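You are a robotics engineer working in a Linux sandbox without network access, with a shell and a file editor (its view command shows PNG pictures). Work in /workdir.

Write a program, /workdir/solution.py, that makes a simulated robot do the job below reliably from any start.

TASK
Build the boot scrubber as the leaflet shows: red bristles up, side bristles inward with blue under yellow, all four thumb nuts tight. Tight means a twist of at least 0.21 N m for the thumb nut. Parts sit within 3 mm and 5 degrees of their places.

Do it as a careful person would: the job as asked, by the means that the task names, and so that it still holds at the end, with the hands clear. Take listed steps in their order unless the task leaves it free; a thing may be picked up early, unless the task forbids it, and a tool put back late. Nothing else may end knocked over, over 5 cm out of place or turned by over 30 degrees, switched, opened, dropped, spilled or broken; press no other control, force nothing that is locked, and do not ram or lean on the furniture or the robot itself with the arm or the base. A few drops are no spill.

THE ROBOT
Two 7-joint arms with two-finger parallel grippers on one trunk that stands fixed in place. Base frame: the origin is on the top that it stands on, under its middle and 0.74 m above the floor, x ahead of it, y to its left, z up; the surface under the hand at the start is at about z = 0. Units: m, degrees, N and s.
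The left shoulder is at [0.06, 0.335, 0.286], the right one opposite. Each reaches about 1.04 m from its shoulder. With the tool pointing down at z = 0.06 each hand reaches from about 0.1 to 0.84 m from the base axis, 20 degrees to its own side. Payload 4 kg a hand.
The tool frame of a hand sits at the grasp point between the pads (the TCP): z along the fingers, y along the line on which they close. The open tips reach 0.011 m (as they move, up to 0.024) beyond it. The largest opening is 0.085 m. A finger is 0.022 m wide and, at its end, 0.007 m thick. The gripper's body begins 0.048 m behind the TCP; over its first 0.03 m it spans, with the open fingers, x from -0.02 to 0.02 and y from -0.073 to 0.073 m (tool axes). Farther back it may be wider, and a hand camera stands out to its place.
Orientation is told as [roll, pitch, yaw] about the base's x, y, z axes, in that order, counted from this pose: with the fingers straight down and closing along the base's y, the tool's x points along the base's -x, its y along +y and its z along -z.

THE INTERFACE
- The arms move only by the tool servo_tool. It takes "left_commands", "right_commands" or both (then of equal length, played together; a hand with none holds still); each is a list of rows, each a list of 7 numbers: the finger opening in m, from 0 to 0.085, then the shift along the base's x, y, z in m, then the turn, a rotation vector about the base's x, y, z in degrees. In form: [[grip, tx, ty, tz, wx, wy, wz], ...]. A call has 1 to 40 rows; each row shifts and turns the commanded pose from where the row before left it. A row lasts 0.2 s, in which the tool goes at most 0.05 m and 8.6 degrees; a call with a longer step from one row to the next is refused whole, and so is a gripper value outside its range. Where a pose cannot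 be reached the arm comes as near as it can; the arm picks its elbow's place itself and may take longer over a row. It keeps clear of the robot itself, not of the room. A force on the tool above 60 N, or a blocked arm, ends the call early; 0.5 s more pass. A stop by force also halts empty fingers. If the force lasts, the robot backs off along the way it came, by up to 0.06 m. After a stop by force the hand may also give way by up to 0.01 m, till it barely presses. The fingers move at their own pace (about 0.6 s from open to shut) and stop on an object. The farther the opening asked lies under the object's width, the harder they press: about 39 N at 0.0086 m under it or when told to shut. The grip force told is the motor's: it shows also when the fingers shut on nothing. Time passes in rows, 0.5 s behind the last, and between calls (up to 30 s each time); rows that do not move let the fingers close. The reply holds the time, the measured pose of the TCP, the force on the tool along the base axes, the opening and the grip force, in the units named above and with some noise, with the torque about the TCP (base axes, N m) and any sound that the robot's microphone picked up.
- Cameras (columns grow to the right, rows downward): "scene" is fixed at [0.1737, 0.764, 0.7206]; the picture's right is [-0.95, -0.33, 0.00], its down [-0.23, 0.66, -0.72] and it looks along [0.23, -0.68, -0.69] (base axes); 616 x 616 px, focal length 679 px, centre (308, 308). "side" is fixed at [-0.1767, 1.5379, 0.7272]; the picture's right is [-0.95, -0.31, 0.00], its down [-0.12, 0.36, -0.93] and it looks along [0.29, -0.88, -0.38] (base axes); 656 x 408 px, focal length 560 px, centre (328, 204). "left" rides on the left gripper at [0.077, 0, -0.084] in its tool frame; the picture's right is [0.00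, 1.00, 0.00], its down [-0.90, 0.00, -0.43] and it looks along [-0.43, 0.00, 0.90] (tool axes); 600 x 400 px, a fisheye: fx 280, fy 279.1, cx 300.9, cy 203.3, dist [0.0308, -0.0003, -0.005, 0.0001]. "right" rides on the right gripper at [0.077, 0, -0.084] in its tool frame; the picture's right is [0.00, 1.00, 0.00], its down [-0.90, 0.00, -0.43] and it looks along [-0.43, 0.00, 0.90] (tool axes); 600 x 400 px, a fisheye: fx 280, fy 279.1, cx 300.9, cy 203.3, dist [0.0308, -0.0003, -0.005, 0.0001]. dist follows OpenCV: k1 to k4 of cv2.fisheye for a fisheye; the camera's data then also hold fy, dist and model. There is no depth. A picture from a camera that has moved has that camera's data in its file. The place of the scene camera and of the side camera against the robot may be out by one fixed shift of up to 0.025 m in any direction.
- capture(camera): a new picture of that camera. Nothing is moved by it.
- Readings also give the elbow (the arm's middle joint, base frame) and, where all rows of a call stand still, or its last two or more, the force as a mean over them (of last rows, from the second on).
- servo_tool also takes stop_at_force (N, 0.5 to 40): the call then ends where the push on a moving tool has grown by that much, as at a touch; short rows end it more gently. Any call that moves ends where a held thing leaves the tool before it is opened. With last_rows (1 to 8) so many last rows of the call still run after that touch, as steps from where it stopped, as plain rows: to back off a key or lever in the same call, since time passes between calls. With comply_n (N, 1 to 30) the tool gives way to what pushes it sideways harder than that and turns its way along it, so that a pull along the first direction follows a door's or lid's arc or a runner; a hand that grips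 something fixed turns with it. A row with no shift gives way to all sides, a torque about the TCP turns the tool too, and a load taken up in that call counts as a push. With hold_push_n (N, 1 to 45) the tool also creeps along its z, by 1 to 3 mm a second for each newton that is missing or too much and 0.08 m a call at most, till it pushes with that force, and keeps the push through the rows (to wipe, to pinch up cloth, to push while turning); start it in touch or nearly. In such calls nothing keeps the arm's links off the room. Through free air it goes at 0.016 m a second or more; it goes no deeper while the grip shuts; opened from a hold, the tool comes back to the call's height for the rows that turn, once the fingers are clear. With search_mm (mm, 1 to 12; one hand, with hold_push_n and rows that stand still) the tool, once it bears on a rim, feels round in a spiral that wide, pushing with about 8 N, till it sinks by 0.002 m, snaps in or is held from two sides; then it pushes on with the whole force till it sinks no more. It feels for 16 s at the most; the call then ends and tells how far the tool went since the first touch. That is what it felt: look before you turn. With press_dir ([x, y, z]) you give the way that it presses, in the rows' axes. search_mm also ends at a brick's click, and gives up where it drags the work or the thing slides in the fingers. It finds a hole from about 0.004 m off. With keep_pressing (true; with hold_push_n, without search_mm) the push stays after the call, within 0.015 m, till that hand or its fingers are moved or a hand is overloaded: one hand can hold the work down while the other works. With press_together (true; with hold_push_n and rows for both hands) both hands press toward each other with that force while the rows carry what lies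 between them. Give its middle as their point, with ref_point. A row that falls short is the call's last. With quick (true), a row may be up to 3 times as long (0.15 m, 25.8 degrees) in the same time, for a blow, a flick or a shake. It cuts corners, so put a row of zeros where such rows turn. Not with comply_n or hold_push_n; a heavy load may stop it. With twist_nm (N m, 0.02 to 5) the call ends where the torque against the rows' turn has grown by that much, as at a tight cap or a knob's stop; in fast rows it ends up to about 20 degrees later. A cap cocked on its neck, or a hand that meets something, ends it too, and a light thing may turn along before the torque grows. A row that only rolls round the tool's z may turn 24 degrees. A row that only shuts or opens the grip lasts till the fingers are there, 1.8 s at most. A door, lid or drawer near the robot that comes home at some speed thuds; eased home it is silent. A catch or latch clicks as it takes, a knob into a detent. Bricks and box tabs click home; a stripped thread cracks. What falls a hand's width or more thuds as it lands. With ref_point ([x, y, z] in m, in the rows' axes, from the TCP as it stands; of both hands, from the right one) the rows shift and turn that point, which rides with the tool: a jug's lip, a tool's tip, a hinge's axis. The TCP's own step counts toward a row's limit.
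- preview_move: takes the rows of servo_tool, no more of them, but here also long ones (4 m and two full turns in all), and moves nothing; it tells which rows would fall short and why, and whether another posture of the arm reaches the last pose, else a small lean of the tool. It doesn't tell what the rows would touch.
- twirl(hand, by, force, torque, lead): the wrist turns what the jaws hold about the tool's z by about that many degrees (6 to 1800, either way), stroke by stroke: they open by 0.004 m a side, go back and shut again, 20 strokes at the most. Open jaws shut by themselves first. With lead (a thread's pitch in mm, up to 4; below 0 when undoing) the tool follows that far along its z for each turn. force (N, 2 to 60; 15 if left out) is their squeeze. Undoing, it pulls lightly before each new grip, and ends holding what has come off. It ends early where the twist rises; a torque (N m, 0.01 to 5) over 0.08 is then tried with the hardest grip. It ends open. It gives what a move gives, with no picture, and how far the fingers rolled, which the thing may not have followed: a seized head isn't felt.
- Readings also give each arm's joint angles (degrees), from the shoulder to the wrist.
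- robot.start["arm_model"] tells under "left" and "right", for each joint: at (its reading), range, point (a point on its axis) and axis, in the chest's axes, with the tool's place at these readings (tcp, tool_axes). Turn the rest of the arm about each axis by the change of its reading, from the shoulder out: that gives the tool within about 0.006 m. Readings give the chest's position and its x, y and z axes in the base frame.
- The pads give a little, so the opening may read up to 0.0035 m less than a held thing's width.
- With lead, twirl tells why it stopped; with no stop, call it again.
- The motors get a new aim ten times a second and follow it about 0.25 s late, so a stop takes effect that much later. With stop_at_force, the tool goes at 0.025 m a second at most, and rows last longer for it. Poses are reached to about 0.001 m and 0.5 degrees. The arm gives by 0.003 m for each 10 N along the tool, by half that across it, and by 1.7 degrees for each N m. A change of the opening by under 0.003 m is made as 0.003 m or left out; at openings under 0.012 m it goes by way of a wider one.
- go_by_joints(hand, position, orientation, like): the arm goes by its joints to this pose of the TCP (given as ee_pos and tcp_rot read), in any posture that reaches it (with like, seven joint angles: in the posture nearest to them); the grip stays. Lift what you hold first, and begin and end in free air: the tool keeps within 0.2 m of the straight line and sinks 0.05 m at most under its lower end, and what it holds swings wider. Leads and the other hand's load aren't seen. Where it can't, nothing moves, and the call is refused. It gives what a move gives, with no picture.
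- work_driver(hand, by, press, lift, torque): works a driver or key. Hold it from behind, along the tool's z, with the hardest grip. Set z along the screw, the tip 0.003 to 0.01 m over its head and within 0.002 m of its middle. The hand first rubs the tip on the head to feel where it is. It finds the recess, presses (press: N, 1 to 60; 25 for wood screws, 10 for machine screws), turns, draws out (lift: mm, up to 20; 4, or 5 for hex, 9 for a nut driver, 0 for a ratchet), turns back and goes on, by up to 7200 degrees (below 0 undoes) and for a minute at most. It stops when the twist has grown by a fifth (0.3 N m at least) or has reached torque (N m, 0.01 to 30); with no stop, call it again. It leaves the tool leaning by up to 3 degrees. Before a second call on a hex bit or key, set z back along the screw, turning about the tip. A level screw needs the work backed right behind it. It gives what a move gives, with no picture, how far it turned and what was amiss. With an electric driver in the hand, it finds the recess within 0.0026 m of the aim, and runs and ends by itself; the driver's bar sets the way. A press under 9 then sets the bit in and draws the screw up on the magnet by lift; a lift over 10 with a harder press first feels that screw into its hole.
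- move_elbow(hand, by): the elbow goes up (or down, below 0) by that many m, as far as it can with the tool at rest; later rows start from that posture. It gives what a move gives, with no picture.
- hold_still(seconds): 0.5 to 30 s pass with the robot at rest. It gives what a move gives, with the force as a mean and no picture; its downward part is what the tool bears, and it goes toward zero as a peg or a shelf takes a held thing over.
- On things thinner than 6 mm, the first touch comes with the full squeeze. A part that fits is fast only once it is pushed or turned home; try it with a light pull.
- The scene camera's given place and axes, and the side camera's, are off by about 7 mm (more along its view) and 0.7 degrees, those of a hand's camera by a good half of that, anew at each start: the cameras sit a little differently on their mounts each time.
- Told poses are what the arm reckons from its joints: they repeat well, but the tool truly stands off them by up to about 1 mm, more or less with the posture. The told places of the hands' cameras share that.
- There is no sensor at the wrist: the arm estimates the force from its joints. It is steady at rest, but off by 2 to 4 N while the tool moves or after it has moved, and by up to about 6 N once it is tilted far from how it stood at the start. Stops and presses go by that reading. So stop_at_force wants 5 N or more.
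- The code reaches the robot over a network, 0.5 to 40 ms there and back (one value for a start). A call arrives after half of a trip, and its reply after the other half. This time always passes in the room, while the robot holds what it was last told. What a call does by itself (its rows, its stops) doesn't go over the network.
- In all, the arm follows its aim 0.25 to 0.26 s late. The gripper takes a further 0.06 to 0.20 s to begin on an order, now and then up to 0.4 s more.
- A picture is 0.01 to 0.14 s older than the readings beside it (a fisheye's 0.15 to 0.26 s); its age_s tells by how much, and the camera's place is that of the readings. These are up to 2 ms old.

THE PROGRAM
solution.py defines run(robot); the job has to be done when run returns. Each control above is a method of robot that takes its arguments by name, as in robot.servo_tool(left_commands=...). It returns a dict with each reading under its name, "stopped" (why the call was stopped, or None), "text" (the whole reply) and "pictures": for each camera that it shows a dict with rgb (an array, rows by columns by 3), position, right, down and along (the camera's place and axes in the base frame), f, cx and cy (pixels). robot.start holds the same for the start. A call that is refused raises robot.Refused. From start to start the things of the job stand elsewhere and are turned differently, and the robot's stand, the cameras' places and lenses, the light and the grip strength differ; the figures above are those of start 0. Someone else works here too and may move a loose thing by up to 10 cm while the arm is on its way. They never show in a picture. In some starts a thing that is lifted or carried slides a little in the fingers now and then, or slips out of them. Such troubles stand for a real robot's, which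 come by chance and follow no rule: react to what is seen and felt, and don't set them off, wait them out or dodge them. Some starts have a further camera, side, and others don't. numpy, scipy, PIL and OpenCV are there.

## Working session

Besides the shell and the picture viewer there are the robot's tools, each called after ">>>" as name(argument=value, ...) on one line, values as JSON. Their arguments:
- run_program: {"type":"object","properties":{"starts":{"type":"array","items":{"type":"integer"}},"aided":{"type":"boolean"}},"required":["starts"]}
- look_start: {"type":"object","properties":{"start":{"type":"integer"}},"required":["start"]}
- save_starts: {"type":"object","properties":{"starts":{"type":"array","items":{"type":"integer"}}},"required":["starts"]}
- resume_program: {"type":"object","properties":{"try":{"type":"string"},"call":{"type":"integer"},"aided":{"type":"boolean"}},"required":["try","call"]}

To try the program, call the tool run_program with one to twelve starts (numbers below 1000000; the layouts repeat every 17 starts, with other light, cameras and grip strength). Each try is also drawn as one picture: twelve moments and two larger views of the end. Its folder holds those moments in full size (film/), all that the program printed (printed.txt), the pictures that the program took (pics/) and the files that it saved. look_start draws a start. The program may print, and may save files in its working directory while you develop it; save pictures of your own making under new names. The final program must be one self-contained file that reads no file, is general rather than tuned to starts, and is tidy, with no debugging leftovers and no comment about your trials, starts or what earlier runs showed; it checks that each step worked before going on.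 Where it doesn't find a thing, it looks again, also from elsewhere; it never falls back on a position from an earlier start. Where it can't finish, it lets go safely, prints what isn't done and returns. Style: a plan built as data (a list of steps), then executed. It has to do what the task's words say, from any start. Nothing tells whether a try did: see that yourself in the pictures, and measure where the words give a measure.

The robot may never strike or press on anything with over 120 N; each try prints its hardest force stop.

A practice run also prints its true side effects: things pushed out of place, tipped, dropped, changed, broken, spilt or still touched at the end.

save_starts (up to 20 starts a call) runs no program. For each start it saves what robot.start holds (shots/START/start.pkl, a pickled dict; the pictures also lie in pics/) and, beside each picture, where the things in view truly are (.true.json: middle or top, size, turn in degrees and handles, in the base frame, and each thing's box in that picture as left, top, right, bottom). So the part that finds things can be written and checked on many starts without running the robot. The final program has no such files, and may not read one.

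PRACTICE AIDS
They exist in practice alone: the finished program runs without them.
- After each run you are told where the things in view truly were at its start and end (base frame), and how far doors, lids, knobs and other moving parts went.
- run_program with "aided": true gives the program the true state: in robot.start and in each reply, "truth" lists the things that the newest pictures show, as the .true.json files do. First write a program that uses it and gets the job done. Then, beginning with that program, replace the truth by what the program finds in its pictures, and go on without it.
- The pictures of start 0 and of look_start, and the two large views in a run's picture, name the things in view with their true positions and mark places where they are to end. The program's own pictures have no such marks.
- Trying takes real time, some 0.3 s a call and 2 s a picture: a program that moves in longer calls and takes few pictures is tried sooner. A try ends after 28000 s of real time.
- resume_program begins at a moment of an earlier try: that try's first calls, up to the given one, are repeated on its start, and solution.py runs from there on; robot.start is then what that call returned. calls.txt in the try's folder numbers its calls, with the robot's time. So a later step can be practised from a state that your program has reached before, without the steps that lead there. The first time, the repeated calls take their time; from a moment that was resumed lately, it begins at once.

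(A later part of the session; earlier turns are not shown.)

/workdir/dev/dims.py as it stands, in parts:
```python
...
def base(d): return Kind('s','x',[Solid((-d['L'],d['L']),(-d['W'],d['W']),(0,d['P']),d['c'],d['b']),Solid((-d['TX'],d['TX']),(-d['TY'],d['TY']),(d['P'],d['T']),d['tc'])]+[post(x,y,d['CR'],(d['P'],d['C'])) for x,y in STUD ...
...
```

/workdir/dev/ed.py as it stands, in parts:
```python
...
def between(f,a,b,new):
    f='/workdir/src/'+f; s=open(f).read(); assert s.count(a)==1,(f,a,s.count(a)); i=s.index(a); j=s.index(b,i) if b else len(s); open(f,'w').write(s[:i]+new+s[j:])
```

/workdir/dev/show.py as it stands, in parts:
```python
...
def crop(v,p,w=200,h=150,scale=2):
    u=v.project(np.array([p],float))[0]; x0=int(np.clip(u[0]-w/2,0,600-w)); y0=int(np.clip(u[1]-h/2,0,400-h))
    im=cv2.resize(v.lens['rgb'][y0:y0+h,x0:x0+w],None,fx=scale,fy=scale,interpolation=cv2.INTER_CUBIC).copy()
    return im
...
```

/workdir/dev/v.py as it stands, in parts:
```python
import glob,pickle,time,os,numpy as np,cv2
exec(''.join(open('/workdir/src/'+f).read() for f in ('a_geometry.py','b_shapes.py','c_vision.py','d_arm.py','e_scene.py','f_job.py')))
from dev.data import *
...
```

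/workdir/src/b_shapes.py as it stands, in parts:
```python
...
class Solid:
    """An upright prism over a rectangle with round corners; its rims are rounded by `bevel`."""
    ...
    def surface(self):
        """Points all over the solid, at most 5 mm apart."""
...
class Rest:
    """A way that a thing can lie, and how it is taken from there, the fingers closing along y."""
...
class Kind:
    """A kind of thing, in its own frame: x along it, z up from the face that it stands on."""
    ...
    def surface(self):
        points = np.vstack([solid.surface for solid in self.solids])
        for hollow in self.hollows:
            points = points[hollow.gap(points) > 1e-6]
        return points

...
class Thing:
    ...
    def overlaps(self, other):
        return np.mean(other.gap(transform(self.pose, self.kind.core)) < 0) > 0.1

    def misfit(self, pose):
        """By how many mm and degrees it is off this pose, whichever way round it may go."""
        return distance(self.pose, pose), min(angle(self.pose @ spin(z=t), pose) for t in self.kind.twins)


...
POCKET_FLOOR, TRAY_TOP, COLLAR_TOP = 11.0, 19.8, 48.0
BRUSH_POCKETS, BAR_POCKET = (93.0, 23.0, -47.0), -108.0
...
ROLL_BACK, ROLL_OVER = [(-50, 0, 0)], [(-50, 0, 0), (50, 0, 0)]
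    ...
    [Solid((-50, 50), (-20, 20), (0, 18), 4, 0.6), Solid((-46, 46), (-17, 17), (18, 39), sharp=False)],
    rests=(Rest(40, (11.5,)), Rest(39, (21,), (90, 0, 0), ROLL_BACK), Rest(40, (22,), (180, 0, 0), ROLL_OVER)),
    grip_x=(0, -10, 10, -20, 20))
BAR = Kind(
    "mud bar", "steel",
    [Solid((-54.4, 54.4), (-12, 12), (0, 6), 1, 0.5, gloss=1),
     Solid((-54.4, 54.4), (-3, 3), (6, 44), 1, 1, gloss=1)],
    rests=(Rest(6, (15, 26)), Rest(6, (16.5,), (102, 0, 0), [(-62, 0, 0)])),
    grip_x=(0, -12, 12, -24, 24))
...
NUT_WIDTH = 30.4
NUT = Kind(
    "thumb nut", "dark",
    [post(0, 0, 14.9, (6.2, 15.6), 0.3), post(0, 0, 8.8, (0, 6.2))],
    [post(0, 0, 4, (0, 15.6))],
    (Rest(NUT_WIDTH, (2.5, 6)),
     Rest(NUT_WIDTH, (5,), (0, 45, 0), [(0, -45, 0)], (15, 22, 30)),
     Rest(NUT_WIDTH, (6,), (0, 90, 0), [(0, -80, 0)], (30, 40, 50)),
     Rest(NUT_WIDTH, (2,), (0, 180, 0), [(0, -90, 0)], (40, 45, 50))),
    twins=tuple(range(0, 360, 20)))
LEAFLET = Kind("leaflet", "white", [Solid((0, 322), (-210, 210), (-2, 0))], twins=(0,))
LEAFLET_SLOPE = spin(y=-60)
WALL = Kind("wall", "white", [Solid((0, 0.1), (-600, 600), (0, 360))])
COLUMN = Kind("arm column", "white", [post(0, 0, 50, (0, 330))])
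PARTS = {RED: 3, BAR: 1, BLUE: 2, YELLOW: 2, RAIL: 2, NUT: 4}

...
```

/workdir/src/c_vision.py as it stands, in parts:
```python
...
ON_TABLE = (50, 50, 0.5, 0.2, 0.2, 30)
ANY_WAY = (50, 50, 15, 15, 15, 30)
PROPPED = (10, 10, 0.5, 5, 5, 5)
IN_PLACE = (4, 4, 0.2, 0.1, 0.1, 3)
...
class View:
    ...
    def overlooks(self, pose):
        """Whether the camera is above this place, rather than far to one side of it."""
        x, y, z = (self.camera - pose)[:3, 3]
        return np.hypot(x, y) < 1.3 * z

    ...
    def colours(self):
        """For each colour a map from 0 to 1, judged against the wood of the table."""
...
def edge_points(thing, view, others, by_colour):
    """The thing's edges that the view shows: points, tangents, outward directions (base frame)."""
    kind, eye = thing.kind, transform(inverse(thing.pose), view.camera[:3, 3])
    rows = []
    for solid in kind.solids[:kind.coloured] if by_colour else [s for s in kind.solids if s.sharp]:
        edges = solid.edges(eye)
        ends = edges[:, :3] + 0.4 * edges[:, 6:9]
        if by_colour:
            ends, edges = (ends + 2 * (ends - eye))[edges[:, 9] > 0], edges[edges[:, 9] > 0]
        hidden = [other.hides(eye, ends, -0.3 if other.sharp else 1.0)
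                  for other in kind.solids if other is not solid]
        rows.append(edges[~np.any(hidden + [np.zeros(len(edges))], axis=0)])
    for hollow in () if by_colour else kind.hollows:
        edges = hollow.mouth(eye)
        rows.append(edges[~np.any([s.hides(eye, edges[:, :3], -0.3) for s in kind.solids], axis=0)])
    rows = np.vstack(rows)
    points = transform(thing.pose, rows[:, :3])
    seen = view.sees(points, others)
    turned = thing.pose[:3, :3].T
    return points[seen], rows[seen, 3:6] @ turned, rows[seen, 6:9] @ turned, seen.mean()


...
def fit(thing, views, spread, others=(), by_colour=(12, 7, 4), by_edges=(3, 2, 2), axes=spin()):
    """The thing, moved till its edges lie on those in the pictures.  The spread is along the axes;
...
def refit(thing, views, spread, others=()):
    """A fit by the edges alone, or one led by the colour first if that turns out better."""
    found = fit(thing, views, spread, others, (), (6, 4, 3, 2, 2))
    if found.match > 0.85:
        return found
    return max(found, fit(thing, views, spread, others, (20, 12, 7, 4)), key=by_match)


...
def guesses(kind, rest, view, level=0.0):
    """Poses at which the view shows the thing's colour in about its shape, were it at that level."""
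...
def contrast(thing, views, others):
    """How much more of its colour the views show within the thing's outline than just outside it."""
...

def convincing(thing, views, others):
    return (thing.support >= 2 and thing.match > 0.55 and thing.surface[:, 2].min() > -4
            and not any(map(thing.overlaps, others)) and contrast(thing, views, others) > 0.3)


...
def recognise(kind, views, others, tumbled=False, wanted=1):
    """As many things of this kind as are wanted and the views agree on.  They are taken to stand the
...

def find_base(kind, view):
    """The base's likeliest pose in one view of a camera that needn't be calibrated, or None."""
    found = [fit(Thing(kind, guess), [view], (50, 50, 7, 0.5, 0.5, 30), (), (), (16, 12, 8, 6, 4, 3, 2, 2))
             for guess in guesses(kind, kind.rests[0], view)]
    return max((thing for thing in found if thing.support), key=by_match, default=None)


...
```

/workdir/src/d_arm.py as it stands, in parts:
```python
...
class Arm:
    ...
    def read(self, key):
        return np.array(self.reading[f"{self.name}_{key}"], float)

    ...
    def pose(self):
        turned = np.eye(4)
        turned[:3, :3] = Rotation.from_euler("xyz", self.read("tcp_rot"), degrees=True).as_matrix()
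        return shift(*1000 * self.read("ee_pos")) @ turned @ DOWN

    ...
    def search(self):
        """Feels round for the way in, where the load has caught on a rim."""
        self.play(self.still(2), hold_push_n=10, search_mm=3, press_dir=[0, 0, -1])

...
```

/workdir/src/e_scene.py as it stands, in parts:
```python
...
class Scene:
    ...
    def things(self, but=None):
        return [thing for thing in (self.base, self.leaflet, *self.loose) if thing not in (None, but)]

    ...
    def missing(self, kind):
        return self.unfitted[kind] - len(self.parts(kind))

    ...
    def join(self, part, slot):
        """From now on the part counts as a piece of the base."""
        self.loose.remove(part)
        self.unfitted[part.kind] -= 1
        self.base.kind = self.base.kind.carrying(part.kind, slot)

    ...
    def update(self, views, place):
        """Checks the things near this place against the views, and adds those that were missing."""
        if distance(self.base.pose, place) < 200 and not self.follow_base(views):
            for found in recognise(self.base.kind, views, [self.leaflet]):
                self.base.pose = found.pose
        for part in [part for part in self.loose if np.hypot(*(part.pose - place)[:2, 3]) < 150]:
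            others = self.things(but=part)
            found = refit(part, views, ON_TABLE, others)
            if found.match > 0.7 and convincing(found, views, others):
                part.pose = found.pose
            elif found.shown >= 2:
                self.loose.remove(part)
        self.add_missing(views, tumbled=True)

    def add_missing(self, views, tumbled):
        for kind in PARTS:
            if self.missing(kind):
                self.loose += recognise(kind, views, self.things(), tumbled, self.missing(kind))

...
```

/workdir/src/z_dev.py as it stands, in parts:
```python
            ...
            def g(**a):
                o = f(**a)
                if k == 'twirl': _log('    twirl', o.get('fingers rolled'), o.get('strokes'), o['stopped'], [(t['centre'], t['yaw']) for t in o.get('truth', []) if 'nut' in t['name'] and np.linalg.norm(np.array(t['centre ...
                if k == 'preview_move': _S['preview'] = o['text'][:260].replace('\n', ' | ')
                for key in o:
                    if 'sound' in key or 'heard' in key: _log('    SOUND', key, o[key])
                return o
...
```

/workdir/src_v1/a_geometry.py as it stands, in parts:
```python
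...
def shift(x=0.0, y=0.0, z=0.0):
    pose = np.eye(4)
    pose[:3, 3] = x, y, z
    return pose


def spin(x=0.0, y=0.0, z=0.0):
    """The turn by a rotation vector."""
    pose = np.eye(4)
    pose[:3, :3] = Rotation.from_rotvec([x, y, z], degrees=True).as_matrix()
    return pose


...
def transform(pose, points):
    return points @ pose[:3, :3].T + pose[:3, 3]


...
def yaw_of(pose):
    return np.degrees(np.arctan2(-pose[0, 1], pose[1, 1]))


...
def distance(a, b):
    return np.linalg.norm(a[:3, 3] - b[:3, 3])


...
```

View /workdir/dev/a.png

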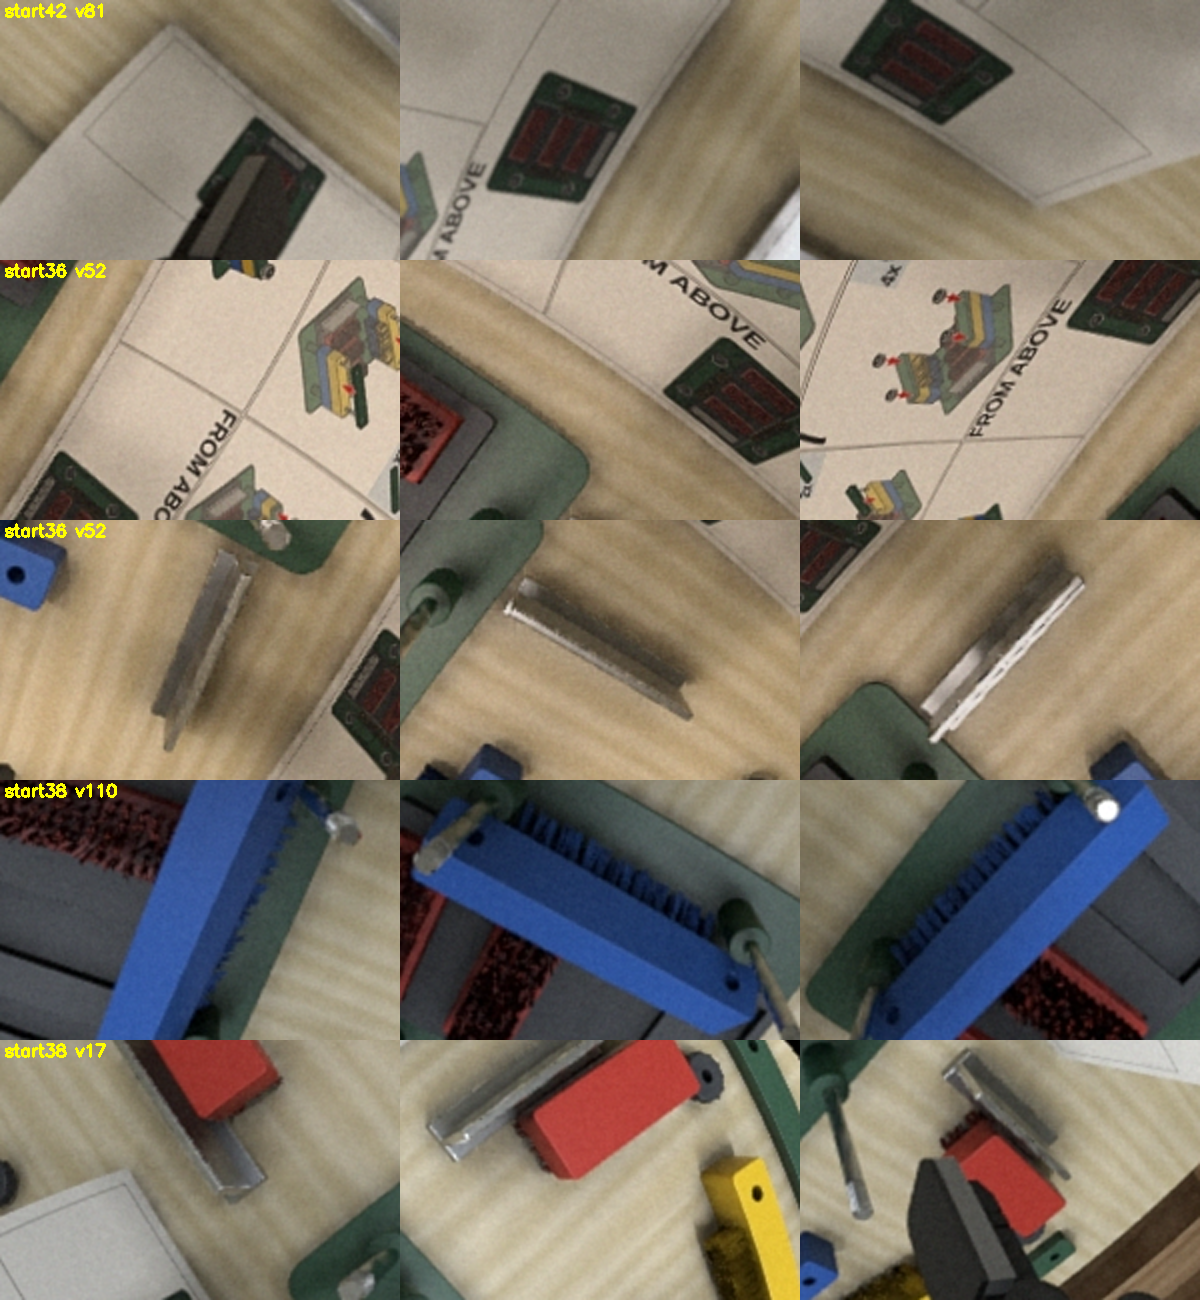

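```bash
cd /workdir && grep -n "recognise blue" runs/014_start36/log.txt | cut -c1-220 | head -5; awk '/STEP screw on thumb nut 2/{f=1} f{print}' runs/014_start36/log.txt | grep -v "no room" | head -50 | cut -c1-250; echo; awk '/STEP screw on thumb nut 4/{f=1} f{print}' runs/014_start49/log.txt | grep -v "no room" | head -30 | cut -c1-250
```

```text
7:[162 17 t83.1]   recognise blue brush  v5-14 ['[209. 239.   0.] m0.99', '[ 224. -129.    0.] m0.97']
121:[2244 344 t966.9]   recognise blue brush T v107-109 ['[ 223. -145.   -0.] m0.95 err [ 0.4 -0.2 -0. ] tilt 0/0'] TRUE [([0.223, -0.134, 0.016], 89.0, 0)]
127:[2437 389 t1012.7]   recognise blue brush T v112-114 ['[250. 109.  41.] m0.82 err [ 0.5 -0.8  0.5] tilt 41/42'] TRUE [([0.252, 0.113, 0.06], -62.0, 42)]
[3218 404 t1397.5] STEP screw on thumb nut 2
[3218 404 t1397.5]   move right [ 496. -253.    0.] yaw -0 rest (0, 0, 0) grasp [ 0.  0. 26.] lean 0/0 op 54 goal [381. -45. 132.] eff 0.7 0.1 room 14.1 11.1
[3226 404 t1401.9]     refit thumb nut v162 m 0.82 sup 1/1 d 1.3 err [ 0.3  0.3 -0. ] tilt 0/0
[3233 404 t1406.3]     refit thumb nut v163 m 0.89 sup 1/1 d 0.5 err [-0.1 -0.  -0. ] tilt 0/0
[3250 404 t1410.3]     SOUND heard thud
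[3250 404 t1413.7]     DROP thumb nut row 9/12 [381.7 -44.8 186.8]
screw on thumb nut 2: dropped on purpose
[3353 467 t1429.2]   recognise thumb nut T v164-166 [] TRUE [([0.396, -0.068, 0.023], -160.0, 58)]
[3458 518 t1469.9]   recognise thumb nut T v167-169 ['[507. 107.  42.] m0.61 err [103.5 177.1  16.9] tilt 103/58'] TRUE [([0.396, -0.068, 0.023], -160.0, 58)]
[3458 518 t1469.9]   move left [472. 363.  -0.] yaw 0 rest (0, 0, 0) grasp [ 0.  0. 26.] lean 0/0 op 54 goal [381. -45. 132.] eff 0.0 0.8 room 20.0 11.0
[3495 518 t1507.3]     refit thumb nut v170 m 0.88 sup 1/1 d 0.6 err [-0.3 -0.5 -0.5] tilt 0/0
[3502 518 t1511.8]     refit thumb nut v171 m 0.76 sup 1/1 d 0.1 err [-0.2 -0.5 -0.5] tilt 0/0
[3532 518 t1524.2]     feel hit [-0.8 -0.2 -0.9] F [-0.8 -0.7  2.1] w 30.8  
screw on thumb nut 2: the thumb nut had to be laid down for a better grip
[3567 519 t1543.7]   joined thumb nut [1.1 0.4] err [ 0.1 -0.9  0.5] tilt 0/0
[3567 519 t1543.7] STEP screw on thumb nut 3
[3567 519 t1543.7]   move left [316. 413.  -0.] yaw 0 rest (0, 0, 0) grasp [-1.  0. 27.] lean 8/8 op 54 goal [248. 148. 132.] eff 0.8 0.8 room 20.0 11.1
[3576 519 t1549.9]     refit thumb nut v176 m 0.72 sup 1/1 d 0.8 err [-0.2 -0.5 -0.2] tilt 0/0
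[3583 519 t1554.3]     refit thumb nut v177 m 0.75 sup 1/1 d 0.5 err [ 0.1 -0.8 -0.2] tilt 0/0
[3598 519 t1560.2]     SOUND heard thud
[3598 519 t1563.4]     DROP thumb nut row 8/12 [248.7 146.8 188.5]
screw on thumb nut 3: dropped on purpose
[3634 529 t1579.1]   recognise thumb nut T v178-180 ['[158. 200.  16.] m0.87 err [-1.5 -0.   0.1] tilt 180/180'] TRUE [([0.16, 0.2, 0.008], 16.0, 180), ([0.396, -0.068, 0.023], -160.0, 57)]
[3635 530 t1579.1]   move left [158. 200.  16.] yaw -0 rest (0, 180, 0) grasp [-11.   0. -10.] lean 50/40 op 46 goal [329. 255.  15.] eff 5.3 5.2 room 7.8 20.0
[3645 530 t1579.1]     UNREACHABLE left from [241.5 136.2 215.7] [ 35.9   1.3 -10.8 123.9   0.2  54.5  78.1] to [150.  192.8 111. ] y40 l50 axis [ 5.9  4.9 -6.4] sw 147 span 309 left hand would fall short: row 10 (row 10: the arm would meet the robot
screw on thumb nut 3: the left arm can't get there
[3666 531 t1602.4]   move left [159. 200.  16.] yaw -0 rest (0, 180, 0) grasp [ -8.   0. -12.] lean 40/50 op 40 goal [329. 255.  17.] eff 4.2 6.2 room 7.9 20.0
[3678 531 t1611.5]     refit thumb nut v184 m 0.88 sup 1/1 d 1.0 err [-0.4  0.5  0.4] tilt 180/180
[3685 531 t1615.9]     refit thumb nut v185 m 0.86 sup 1/1 d 0.8 err [-0.8  1.2  0.4] tilt 180/180
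screw on thumb nut 3: the thumb nut had to be laid down for a better grip
GAVE UP screw on thumb nut 3 it didn't work in 12 attempts
[3941 551 t1765.0] STEP screw on thumb nut 4
GAVE UP screw on thumb nut 4 it didn't work in 12 attempts
[4223 576 t1925.0] STEP take the hands away
The boot scrubber is built.
[4227 576 t1928.4] END

[3207 438 t1288.5] STEP screw on thumb nut 4
[3207 439 t1288.5]   move left [553. 355.   0.] yaw 0 rest (0, 0, 0) grasp [ 0.  0. 26.] lean 0/0 op 54 goal [405. 135. 132.] eff 0.0 0.1 room 20.0 11.1
[3215 439 t1293.2]     refit thumb nut v158 m 0.86 sup 1/1 d 1.1 err [-0.   0.2 -0. ] tilt 0/0
[3223 439 t1297.7]     refit thumb nut v159 m 0.72 sup 1/1 d 0.3 err [ 0.3  0.2 -0. ] tilt 0/0
[3240 439 t1303.9]     SOUND heard thud
[3240 439 t1307.3]     DROP thumb nut row 10/12 [405.  134.  188.1]
screw on thumb nut 4: dropped on purpose
[3286 450 t1322.5]   recognise thumb nut T v160-162 ['[332. 267.  16.] m0.91 err [-0.7  0.8  0.2] tilt 180/180'] TRUE [([0.333, 0.266, 0.008], -32.0, 180)]
[3286 450 t1322.5]   move left [332. 267.  16.] yaw -0 rest (0, 180, 0) grasp [-11.   0. -10.] lean 50/40 op 54 goal [347. 245.  15.] eff 6.2 4.2 room 20.0 20.0
[3312 450 t1345.7]     refit thumb nut v163 m 0.92 sup 1/1 d 2.2 err [1.2 1.8 0.2] tilt 180/180
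[3320 450 t1350.1]     refit thumb nut v164 m 0.89 sup 1/1 d 0.8 err [0.5 2.  0.2] tilt 180/180
screw on thumb nut 4: the thumb nut had to be laid down for a better grip
[3394 451 t1393.5]   move right [346. 245.  16.] yaw 180 rest (0, 90, 0) grasp [-15.   0.  22.] lean 50/30 op 54 goal [334. 245.   3.] eff 8.0 6.0 room -13.0 20.0
[3400 451 t1260.1]     UNREACHABLE right from [ 399.9 -450.8  259.4] [-13.5   9.9   7.1 104.8  -1.1  65.   21. ] to [324.4 244.8 116.2] y-0 l50 axis [ 7.6 -0.1 -6.5] sw 273 span 583 right hand would fall short: row 27, 28, 29, 30 (row 27: the arm wou
screw on thumb nut 4: the right arm can't get there
[3423 451 t1412.4]   move right [346. 245.  16.] yaw 180 rest (0, 90, 0) grasp [-15.   0.  22.] lean 50/30 op 54 goal [334. 245.   3.] eff 8.0 6.3 room -13.0 13.9
[3425 451 t1412.4]     UNREACHABLE right from [ 400.5 -412.7  215.4] [  4.8  11.9  22.2 112.2  -5.2  56.6 -71.2] to [324.4 244.8 116.2] y180 l50 axis [ 7.6 -0.1 -6.5] sw 93 span 583 right hand would fall short: row 22, 23 (row 22: the arm would meet 
screw on thumb nut 4: the right arm can't get there
[3446 452 t1424.8]   move right [346. 245.  16.] yaw 180 rest (0, 90, 0) grasp [-16.   0.  19.] lean 40/40 op 54 goal [370. 335.   5.] eff 7.1 5.7 room -2.4 15.6
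[3448 452 t1424.8]     UNREACHABLE right from [ 404.8 -387.7  215.4] [-13.9  12.2  -5.  111.2   1.4  56.8  77.4] to [327.7 244.8 117.7] y-0 l40 axis [ 6.4 -0.1 -7.7] sw 277 span 590 right hand would fall short: row 22 (row 22: the arm would meet the 
screw on thumb nut 4: the right arm can't get there
[3469 452 t1437.0]   move right [346. 245.  16.] yaw 180 rest (0, 90, 0) grasp [-17.   0.  16.] lean 30/50 op 54 goal [430. 256.   6.] eff 6.3 8.4 room 18.5 20.0
[3485 452 t1448.9]     refit thumb nut v177 m 0.79 sup 1/1 d 1.2 err [-0.6  0.2  0.4] tilt 90/90
[3493 452 t1453.5]     refit thumb nut v178 m 0.76 sup 1/1 d 0.1 err [-0.5  0.3  0.3] tilt 90/90
screw on thumb nut 4: the thumb nut had to be laid down for a better grip
[3535 453 t1476.5]     MOVE from [380.6 255.5  52.6] y180 [  88.4   63.1   12.9   73.6   52.7   51.  -120.3] to [346.1 255.7  81.5] y180 l50 got [380.6 255.5  52.7] y180 [  88.4   63.1   12.9   73.6   52.7   51.  -120.3] [ 76.   46.1 475.1] [ 0.3 -3.
screw on thumb nut 4: the right arm didn't get to its goal (fell short)
[3537 453 t1478.3]     MOVE from [380.6 255.4  53.6] y180 [  88.4   63.    12.8   73.6   52.7   51.1 -120.2] to [346.1 255.6  82.5] y180 l50 got [380.6 255.4  53.5] y180 [  88.4   63.    12.8   73.6   52.7   51.1 -120.2] [ 76.2  45.  474.9] [ 1.6 -2.
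screw on thumb nut 4: the right arm didn't get to its goal (fell short)
[3539 453 t1480.1]     MOVE from [380.6 255.4  53.5] y180 [  88.4   63.    12.8   73.6   52.7   51.1 -120.2] to [346.1 255.5  82.4] y180 l50 got [380.6 255.4  53.5] y180 [  88.4   63.    12.8   73.6   52.7   51.1 -120.2] [ 76.2  45.  474.9] [ 1.6 -2.
```

```bash
cd /workdir && cat dev/s3.py dev/s4.py; ls runs/012_start17 | head -5; ls runs/012_start17 | wc -l; cp -r src src_v2
```

```text
from dev.w import *
import sys
# tumbled recognition on ordinary survey views: must give the upright answer
for run in sys.argv[1:]:
    V=[lv(run,n) for n in (12,13,14)]; sc=lv(run,15).scene
    for k in PARTS:
        ps=[p for p in sc.parts(k) if p.pose[1,3]>100]
        if not ps: continue
        p=ps[0]; t=time.time(); r=recognise(k,V,sc.things(but=p),True)
        print(run,k.name,p.pose[:2,3].round(),[(f.pose[:3,3].round(),f.rest()[0].turn,'%.2f'%f.match) for f in r],'%.1fs'%(time.time()-t))
from dev.w import *
import sys
# planner on tumbled parts
for run in sys.argv[1:]:
    v=lv(run,15); sc=v.scene; sc.spots=[p.pose[:2,3] for p in sc.loose]
    arms={Arm(FakeRobot(v.d['reading']),h):0 for h in ('left','right')}
    for k in (RED,BAR,BLUE,RAIL,NUT):
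        for r in k.rests[1:]:
            p=sc.parts(k)[0]; old=p.pose; p.pose=shift(*old[:2,3])@spin(z=yaw_of(old))@k.lying(spin(*r.turn))
            t=time.time(); m=best_move(sc,{p:free_places(sc,p,list(arms))},arms,[],OUT_OF_QUESTION)
            print(run,k.name,r.turn,old[:2,3].round(),'%.1fs'%(time.time()-t), m and (m.arm.name,m.goal[:3,3].round(),'lean %.0f/%.0f'%(lean_of(p.pose@m.closing),lean_of(m.goal@m.grasp.held)),(m.goal@m.grasp.held)[:3,2],'eff %.1f'%m.arm.effort(m.goal@m.grasp.held)))
            p.pose=old
calls.txt
film
film.png
log.txt
pics
66
```

```bash
cd /workdir && cat > dev/cases.py <<'E'
from dev.w import *
import re,ast
def cases(runs):
    out=[]
    for d in runs:
        L=open(f'runs/{d}/log.txt').read().split('\n'); want=None
        for l in L:
            if 'DROP' in l: want=l.split('DROP ')[1].split(' row')[0]
            elif 'had to be laid' in l or 'left the tool' in l: want='*'
            m=re.search(r"recognise (.*) T v(\d+)-(\d+) (\[.*\]) TRUE (.*)",l)
            if m and want in (m[1],'*'):
                out.append((d,m[1],int(m[2]),ast.literal_eval(m[5]))); want=None
    return out
def centre(t): return transform(t.pose,(t.kind.surface.min(0)+t.kind.surface.max(0))/2)
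E
cat > dev/b1.py <<'E'
from dev.cases import *
import sys
from multiprocessing import Pool
def one(c):
    run,name,n,T=c; V=[lv(run,n+k) for k in range(3)]; sc=V[-1].scene; k=NAMES[name]
    if not T: return ''
    TT=np.array([t[0] for t in T])*1000
    sc.loose=[p for p in sc.loose if not (p.kind is k and np.linalg.norm(TT-centre(p),axis=1).min()<14)]
    t=time.process_time(); r=recognise(k,V,sc.things(),True,max(1,sc.missing(k)))
    s=[]
    for f in r:
        e=np.linalg.norm(TT-centre(f),axis=1); i=e.argmin()
        s.append(f"{'ok ' if e[i]<7 else 'BAD'} e{e[i]:.0f} m{f.match:.2f} c{contrast(f,V,sc.things()):.2f} tilt {np.degrees(np.arccos(np.clip(f.pose[2,2],-1,1))):.0f}/{T[i][2]}"+('' if e[i]<7 else f' at {centre(f).round()}'))
    return f"{run[-2:]} v{n:<3} {name[:6]} {time.process_time()-t:3.0f}s "+('; '.join(s) if s else f'NONE {TT.round().tolist()} {[t[2] for t in T]}')
if __name__=='__main__':
    runs=sorted(os.path.basename(p) for p in glob.glob('runs/'+sys.argv[1]+'_*'))
    C=[c for c in cases(runs) if len(sys.argv)<3 or any(a in c[1] for a in sys.argv[2:])]
    C.sort(key=lambda c:c[1])
    with Pool(2) as p:
        for s in p.imap(one,C):
            if s: print(s,flush=True)
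E
export OMP_NUM_THREADS=1; time python3 -W ignore -m dev.b1 014
```

```text
36 v112 blue b  44s ok  e1 m0.82 c0.99 tilt 41/42
38 v110 blue b  47s ok  e1 m0.85 c1.00 tilt 57/123
42 v116 blue b   5s ok  e3 m0.86 c0.96 tilt 0/6
49 v70  blue b   4s ok  e2 m0.91 c1.00 tilt 0/5
49 v80  blue b  71s ok  e1 m0.88 c0.94 tilt 0/0
34 v38  mud ba  23s ok  e1 m0.72 c0.71 tilt 0/0
36 v52  mud ba  32s BAD e172 m0.73 c0.41 tilt 92/0 at [539. -29.  34.]
42 v81  mud ba   6s BAD e143 m0.91 c0.40 tilt 102/92 at [ 509. -135.    8.]
47 v47  mud ba  19s NONE [[278.0, -55.0, 63.0]] [90]
49 v32  mud ba  18s NONE [[200.0, 1.0, 18.0]] [137]
50 v37  mud ba  17s NONE [[224.0, 45.0, 33.0]] [0]
36 v144 rail   4s ok  e1 m0.95 c0.96 tilt 0/0
49 v105 rail   5s ok  e0 m0.98 c0.96 tilt 0/0
49 v115 rail   3s ok  e1 m0.91 c0.96 tilt 0/0
34 v17  red br   2s ok  e1 m0.92 c0.88 tilt 0/0
36 v32  red br   3s ok  e2 m0.95 c0.99 tilt 180/180
36 v37  red br  22s NONE [[412.0, 286.0, 20.0]] [90]
36 v42  red br  21s NONE [[413.0, 280.0, 20.0]] [0]
38 v17  red br   5s ok  e2 m0.98 c0.99 tilt 180/180
38 v27  red br  23s ok  e1 m0.74 c0.79 tilt 1/0
39 v21  red br  19s ok  e1 m0.85 c0.96 tilt 0/0
39 v33  red br  23s ok  e2 m0.60 c1.00 tilt 102/100
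39 v52  red br  21s NONE [[412.0, -193.0, 20.0]] [0]
42 v26  red br   2s ok  e6 m0.89 c0.92 tilt 0/6
42 v41  red br   4s ok  e1 m0.91 c0.87 tilt 0/0
44 v22  red br  25s ok  e2 m0.79 c1.00 tilt 88/81
44 v27  red br  14s ok  e1 m0.81 c0.83 tilt 0/0
47 v17  red br   5s ok  e1 m0.85 c0.95 tilt 0/0
47 v32  red br  24s ok  e0 m0.69 c1.00 tilt 90/90
47 v37  red br  12s NONE [[422.0, -308.0, 20.0]] [0]
48 v17  red br  27s NONE [[490.0, 133.0, 50.0]] [113]
48 v58  red br  33s ok  e2 m0.82 c0.91 tilt 3/0
50 v27  red br   3s ok  e1 m0.90 c0.96 tilt 0/0
36 v164 thumb   75s NONE [[396.0, -68.0, 23.0]] [58]
36 v178 thumb   20s ok  e2 m0.87 c0.93 tilt 180/180
39 v97  thumb   12s ok  e0 m0.89 c0.98 tilt 0/0
39 v117 thumb   64s NONE [[275.0, 149.0, 16.0]] [0]
42 v154 thumb   13s ok  e1 m0.92 c0.96 tilt 0/0
42 v164 thumb   12s ok  e1 m0.89 c0.95 tilt 0/0
42 v174 thumb   15s ok  e1 m0.93 c0.98 tilt 0/0
42 v184 thumb   20s ok  e1 m0.90 c0.96 tilt 0/0
49 v125 thumb   61s NONE [[308.0, -93.0, 12.0]] [32]
49 v160 thumb   17s ok  e1 m0.91 c0.96 tilt 180/180
34 v67  yellow  53s ok  e5 m0.70 c0.90 tilt 0/3
48 v129 yellow   2s ok  e3 m0.93 c0.98 tilt 0/6
49 v95  yellow  12s ok  e2 m1.00 c1.00 tilt 0/0
50 v85  yellow   2s ok  e0 m1.00 c0.99 tilt 0/0
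real	8m9.650s
user	16m4.397s
sys	0m0.760s
```

```bash
cd /workdir && cat > dev/m2.py <<'E'
from dev.show import *
rows=[]
for run,n,p in [('014_start50',37,(224,45,33)),('014_start49',32,(200,1,18)),('014_start36',52,(403,-134,22)),('014_start47',47,(278,-55,63)),('014_start42',81,(378,-79,12))]:
    ims=[]
    for k in range(3):
        v=lv(run,n+k); a=crop(v,p,200,130,1); v.lens['rgb']=np.dstack([(v.colours['steel']*255).astype(np.uint8)]*3); ims+=[a,crop(v,p,200,130,1)]
    rows.append(np.hstack(ims))
cv2.imwrite('dev/a.png',np.vstack(rows)[:,:,::-1])
V=[lv('014_start50',37+k) for k in range(3)]; sc=V[0].scene
slot = shift(BAR_POCKET, 0, POCKET_FLOOR) @ spin(z=90)
f=refit(Thing(BAR,sc.base.pose@slot),V,IN_PLACE,sc.things()); print(f.match,f.support,contrast(f,V,sc.things()))
V=[lv('014_start49',32+k) for k in range(3)]; sc=V[0].scene
f=refit(Thing(BAR,sc.base.pose@slot),V,IN_PLACE,sc.things()); print('empty',f.match,f.support,contrast(f,V,sc.things()))
V=[lv('014_start47',47+k) for k in range(3)]; sc=V[0].scene
f=refit(Thing(BAR,sc.base.pose@slot),V,IN_PLACE,sc.things()); print('empty',f.match,f.support,contrast(f,V,sc.things()))
E
python3 -W ignore -m dev.m2
```

```text
0.6607142857142857 3 0.373355131736244
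empty 0.43452380952380953 1 -0.15376328470327072
empty 0.36904761904761907 0 0.24392994362039888
```

View /workdir/dev/a.png

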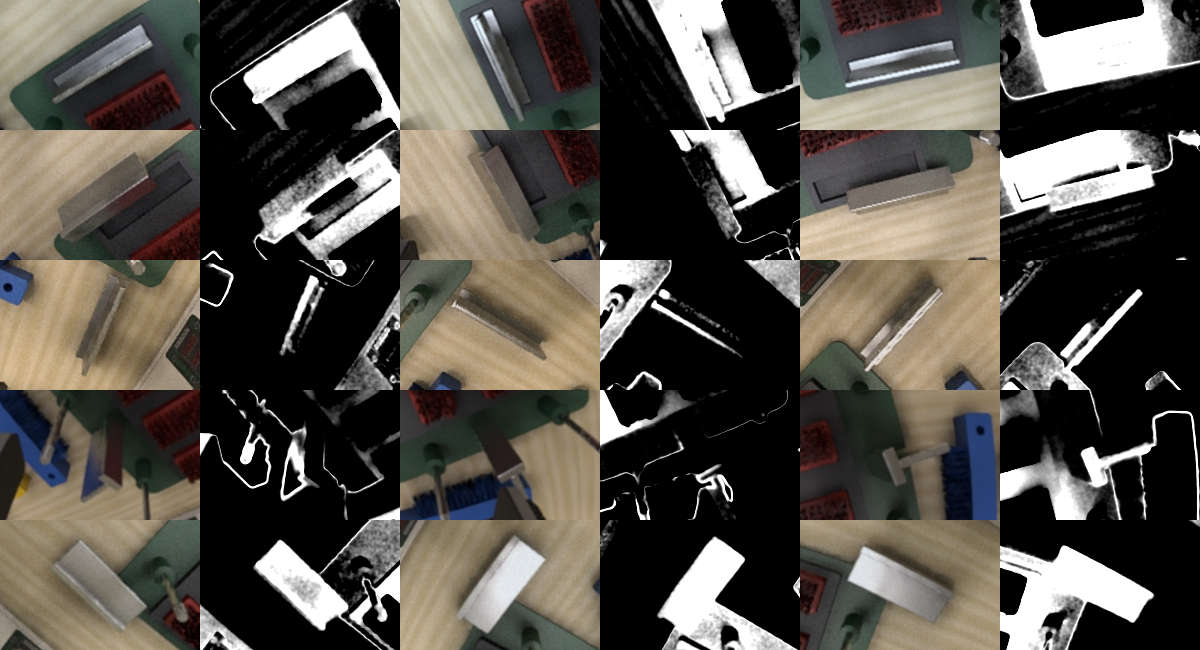

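```bash
cd /workdir && python3 - <<'E'
from dev.ed import *
# shapes
sub('b_shapes.py','''    rests=(Rest(40, (11.5,)), Rest(39, (21,), (90, 0, 0), ROLL_BACK), Rest(40, (22,), (180, 0, 0), ROLL_OVER)),
''','''    rests=(Rest(40, (11.5,)), Rest(39, (21,), (90, 0, 0), ROLL_BACK), Rest(40, (22,), (180, 0, 0), ROLL_OVER),
           Rest(40, (70,), (0, 90, 0), [(0, -60, 0)], (15, 30, 45))),
''')
sub('b_shapes.py','''     Rest(NUT_WIDTH, (6,), (0, 90, 0), [(0, -80, 0)], (30, 40, 50)),''','''     Rest(NUT_WIDTH, (6,), (0, 90, 0), [(0, -70, 0)], (22, 35, 50)),''')
sub('b_shapes.py','''LEAFLET = Kind("leaflet", "white", [Solid((0, 322), (-210, 210), (-2, 0))], twins=(0,))
''','''LEAFLET = Kind(
    "leaflet", "white",
    [Solid((0, 322), (-210, 210), (-2, 0)), Solid((5, 280), (-205, 205), (-60, -5), sharp=False)],
    coloured=1, twins=(0,))
''')
# vision
sub('c_vision.py','''rows[seen, 6:9] @ turned, seen.mean()''','''rows[seen, 6:9] @ turned, seen.sum() / max(1, len(seen))''')
between('c_vision.py','def convincing(','def find_base(','''def credit(thing, views, others):
    """How well the views bear out that the thing lies so: about 1 at best, 0 if they don't."""
    if thing.support < 2 or thing.match < 0.55 or thing.surface[:, 2].min() < -4 or any(map(thing.overlaps, others)):
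        return 0.0
    colour = contrast(thing, views, others)
    return 0.7 * thing.match + 0.3 * colour if colour > 0.3 else 0.0


def headroom(thing, others):
    """How far the thing is from what could bear it; below zero if it has sunk into that."""
    points = thing.surface
    return min([points[:, 2].min()] + [other.gap(points).min() for other in others if other.kind is not LEAFLET])


def fit_propped(thing, views, others):
    """The fit for a thing that may lean or lie on others; it has to touch something."""
    thing = refit(thing, views, ANY_WAY, others)
    for _ in range(3):
        gap = headroom(thing, others)
        if abs(gap) < 1.5 or thing.match < 0.4:
            break
        thing = fit(Thing(thing.kind, shift(z=-gap) @ thing.pose), views, PROPPED, others, (), (4, 3, 2, 2))
    thing.match -= 0.05 + 0.02 * abs(headroom(thing, others))
    return thing


def recognise(kind, views, others, tumbled=False, wanted=1):
    """As many things of this kind as are wanted and the views agree on.  They are taken to stand the
    right way up on the table, or else to have tumbled and to lie anyhow, also on other things."""
    found = {}
    for level in (0, 10, 45, 80, 115) if tumbled else (0,):
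        for rest in kind.rests if tumbled else kind.rests[:1]:
            tried = []
            for guess in (guess for view in views for guess in guesses(kind, rest, view, level)):
                thing, near = Thing(kind, guess), [view for view in views if view.overlooks(guess)]
                if len(near) < 2 or any(max(thing.misfit(pose)) < 8 for pose in tried) or headroom(thing, others) > 25:
                    continue
                thing = fit_propped(thing, near, others) if level else refit(thing, near, ON_TABLE, others)
                found[thing] = credit(thing, near, others)
                tried += [guess, thing.pose] if found[thing] else [guess]
        ranked = sorted(filter(found.get, found), key=found.get, reverse=True)
        best = [thing for n, thing in enumerate(ranked) if not any(map(thing.overlaps, ranked[:n]))][:wanted]
        if sum(found[thing] > 0.85 for thing in best) == wanted:
            break
    return best


''')
sub('e_scene.py','found.match > 0.7 and convincing(found, views, others)','credit(found, views, others) > 0.7')
E
grep -n "convincing" src/*.py; cat > dev/b2.py <<'E'
from dev.cases import *
import sys
# survey recognition on logged runs: every part must be found the right way round
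from multiprocessing import Pool
def one(run):
    L=open(f'runs/{run}/log.txt').read(); m=re.search(r"recognise red brush  v(\d+)-(\d+)",L)
    if not m: return run+' no survey'
    a,b=int(m[1]),int(m[2]); last=lv(run,b+1); sc=last.scene; sc.loose=[]
    mounts={}
    for n in range(a-4,b+2): v=lv(run,n); mounts[v.arm.name]=v.arm.mount
    V=[lv(run,n) for n in range(a-4,b+1)]
    for v in V: v.arm.mount=mounts[v.arm.name]
    sides=V[4:7]+V[11:14]; rounds=V[:4]+V[7:11]
    t=time.process_time(); sc.add_missing(sides,False); n1=len(sc.loose); sc.add_missing(rounds+sides,False)
    T=[t for v in V for t in v.truth]; bad=[]; cr={}
    for p in sc.loose:
        e=min((p.misfit(t.pose) for t in T if t.kind is p.kind),key=lambda e:e[0],default=(0,0))
        if e[0]>4 or (e[1]>4 and p.kind is not NUT): bad.append((p.kind.name,np.round(e)))
        near=[v for v in sides if v.overlooks(p.pose)]; cr.setdefault(p.kind.name[:3],[]).append(credit(p,near,sc.things(but=p)))
    return f"{run} {time.process_time()-t:.0f}s found {n1}/{len(sc.loose)} bad {bad} "+' '.join(f'{k}{min(v):.2f}' for k,v in cr.items())
if __name__=='__main__':
    runs=sorted(os.path.basename(p) for a in sys.argv[1:] for p in glob.glob('runs/'+a+'*'))
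    with Pool(2) as p:
        for s in p.imap(one,runs): print(s,flush=True)
E
export OMP_NUM_THREADS=1; time python3 -W ignore -m dev.b2 013 014
```

```text
013_start22 21s found 14/14 bad [] red0.85 mud0.75 blu0.96 yel0.98 rai0.93 thu0.92
013_start23 19s found 14/14 bad [] red0.74 mud0.76 blu0.95 yel0.97 rai0.94 thu0.88
013_start24 32s found 14/14 bad [] red0.86 mud0.71 blu0.95 yel0.97 rai0.95 thu0.88
013_start25 18s found 14/14 bad [] red0.83 mud0.79 blu0.98 yel0.98 rai0.96 thu0.91
013_start26 55s found 13/13 bad [] red0.86 blu0.97 yel0.99 rai0.94 thu0.91
013_start27 24s found 14/14 bad [] red0.82 mud0.77 blu0.96 yel0.99 rai0.93 thu0.92
013_start28 25s found 14/14 bad [] red0.84 mud0.71 blu0.92 yel0.97 rai0.93 thu0.91
013_start29 24s found 14/14 bad [] red0.89 mud0.83 blu0.96 yel0.98 rai0.92 thu0.93
014_start34 21s found 14/14 bad [] red0.88 mud0.79 blu0.96 yel0.98 rai0.96 thu0.89
014_start35 no survey
014_start36 26s found 14/14 bad [] red0.85 mud0.74 blu0.95 yel0.98 rai0.90 thu0.87
014_start37 no survey
014_start38 18s found 14/14 bad [] red0.84 mud0.77 blu0.98 yel0.98 rai0.92 thu0.91
014_start39 21s found 14/14 bad [] red0.77 mud0.73 blu0.96 yel0.98 rai0.92 thu0.93
014_start42 26s found 14/14 bad [] red0.84 mud0.75 blu0.97 yel0.98 rai0.94 thu0.88
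014_start44 21s found 14/14 bad [] red0.87 mud0.82 blu0.97 yel0.99 rai0.95 thu0.93
014_start47 21s found 14/14 bad [] red0.83 mud0.74 blu0.94 yel0.98 rai0.89 thu0.87
014_start48 26s found 14/14 bad [] red0.85 mud0.76 blu0.96 yel0.98 rai0.90 thu0.90
014_start49 20s found 14/14 bad [] red0.88 mud0.79 blu0.97 yel0.98 rai0.96 thu0.90
014_start50 16s found 14/14 bad [] red0.85 mud0.83 blu0.96 yel0.98 rai0.93 thu0.92
real	3m48.083s
user	7m19.067s
sys	0m0.802s
```

```bash
cd /workdir && grep -n "recognise mud" runs/013_start26/log.txt | cut -c1-200; cat > dev/m3.py <<'E'
from dev.show import *
run='013_start26'
V=[lv(run,n) for n in range(1,15)]; last=lv(run,15); sc=last.scene
mounts={v.arm.name:v.arm.mount for v in V+[last]}
for v in V: v.arm.mount=mounts[v.arm.name]
T=[t for v in V for t in v.truth if t.kind is BAR][0]; print(T.pose[:3,3])
others=[t for t in sc.things() if t.kind is not BAR]
near=[v for v in V if v.overlooks(T.pose)]
f=refit(T,near,ON_TABLE,others); print([v.n for v in near],f.match,f.support,contrast(f,near,others),credit(f,near,others),[ (o.kind.name,f.overlaps(o)) for o in others if f.overlaps(o)], sc.leaflet.pose[:3,3])
for v in near: print(v.n,[(g[:2,3].round(),round(yaw_of(g))) for g in guesses(BAR,BAR.rests[0],v) if distance(g,T.pose)<40], fit(f,[v],IN_PLACE,others,(),(2,)).match, contrast(f,[v],others))
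ims=[]
for v in near[:6]:
    a=crop(v,T.pose[:3,3]+[0,0,20],200,130,1); v.lens['rgb']=np.dstack([(v.colours['steel']*255).astype(np.uint8)]*3); ims.append(np.vstack([a,crop(v,T.pose[:3,3]+[0,0,20],200,130,1)]))
cv2.imwrite('dev/a.png',np.hstack(ims)[:,:,::-1])
E
python3 -W ignore -m dev.m3
```

```text
9:[137 13 t82.3]   recognise mud bar  v5-14 []
14:[242 60 t82.3]   recognise mud bar  v1-14 []
55:[491 71 t254.9]   recognise mud bar  v30-32 []
56:[499 79 t254.9]   recognise mud bar T v30-32 []
57:[532 81 t282.6]   recognise mud bar  v33-35 ['[ 443. -180.    1.] y84 l0 m0.90']
[ 442. -177.    0.]
[1, 2, 3, 4, 5, 6, 7, 8, 9, 10, 11, 14] 0.6197836166924265 4 0.4508633756004259 0.5691075443648264 [] [490.29  31.38  -0.34]
1 [] 0.5 0.09115430265332439
2 [] 0.15625 0.0
3 [] 0.40425531914893614 0.24894207877136026
4 [] 0.48484848484848486 0.26327698674730743
5 [] 0.6909090909090909 0.8520338519768338
6 [] 0.7358490566037735 0.6857415795966585
7 [] 0.8555555555555555 0.6782544410188568
8 [] 0.8 0.004748109728097916
9 [] 0.6451612903225806 0.17102180933579803
10 [] 0.8829787234042553 0.23275581685071864
11 [] 0.9166666666666666 0.0
14 [] 0.0 0.0
```

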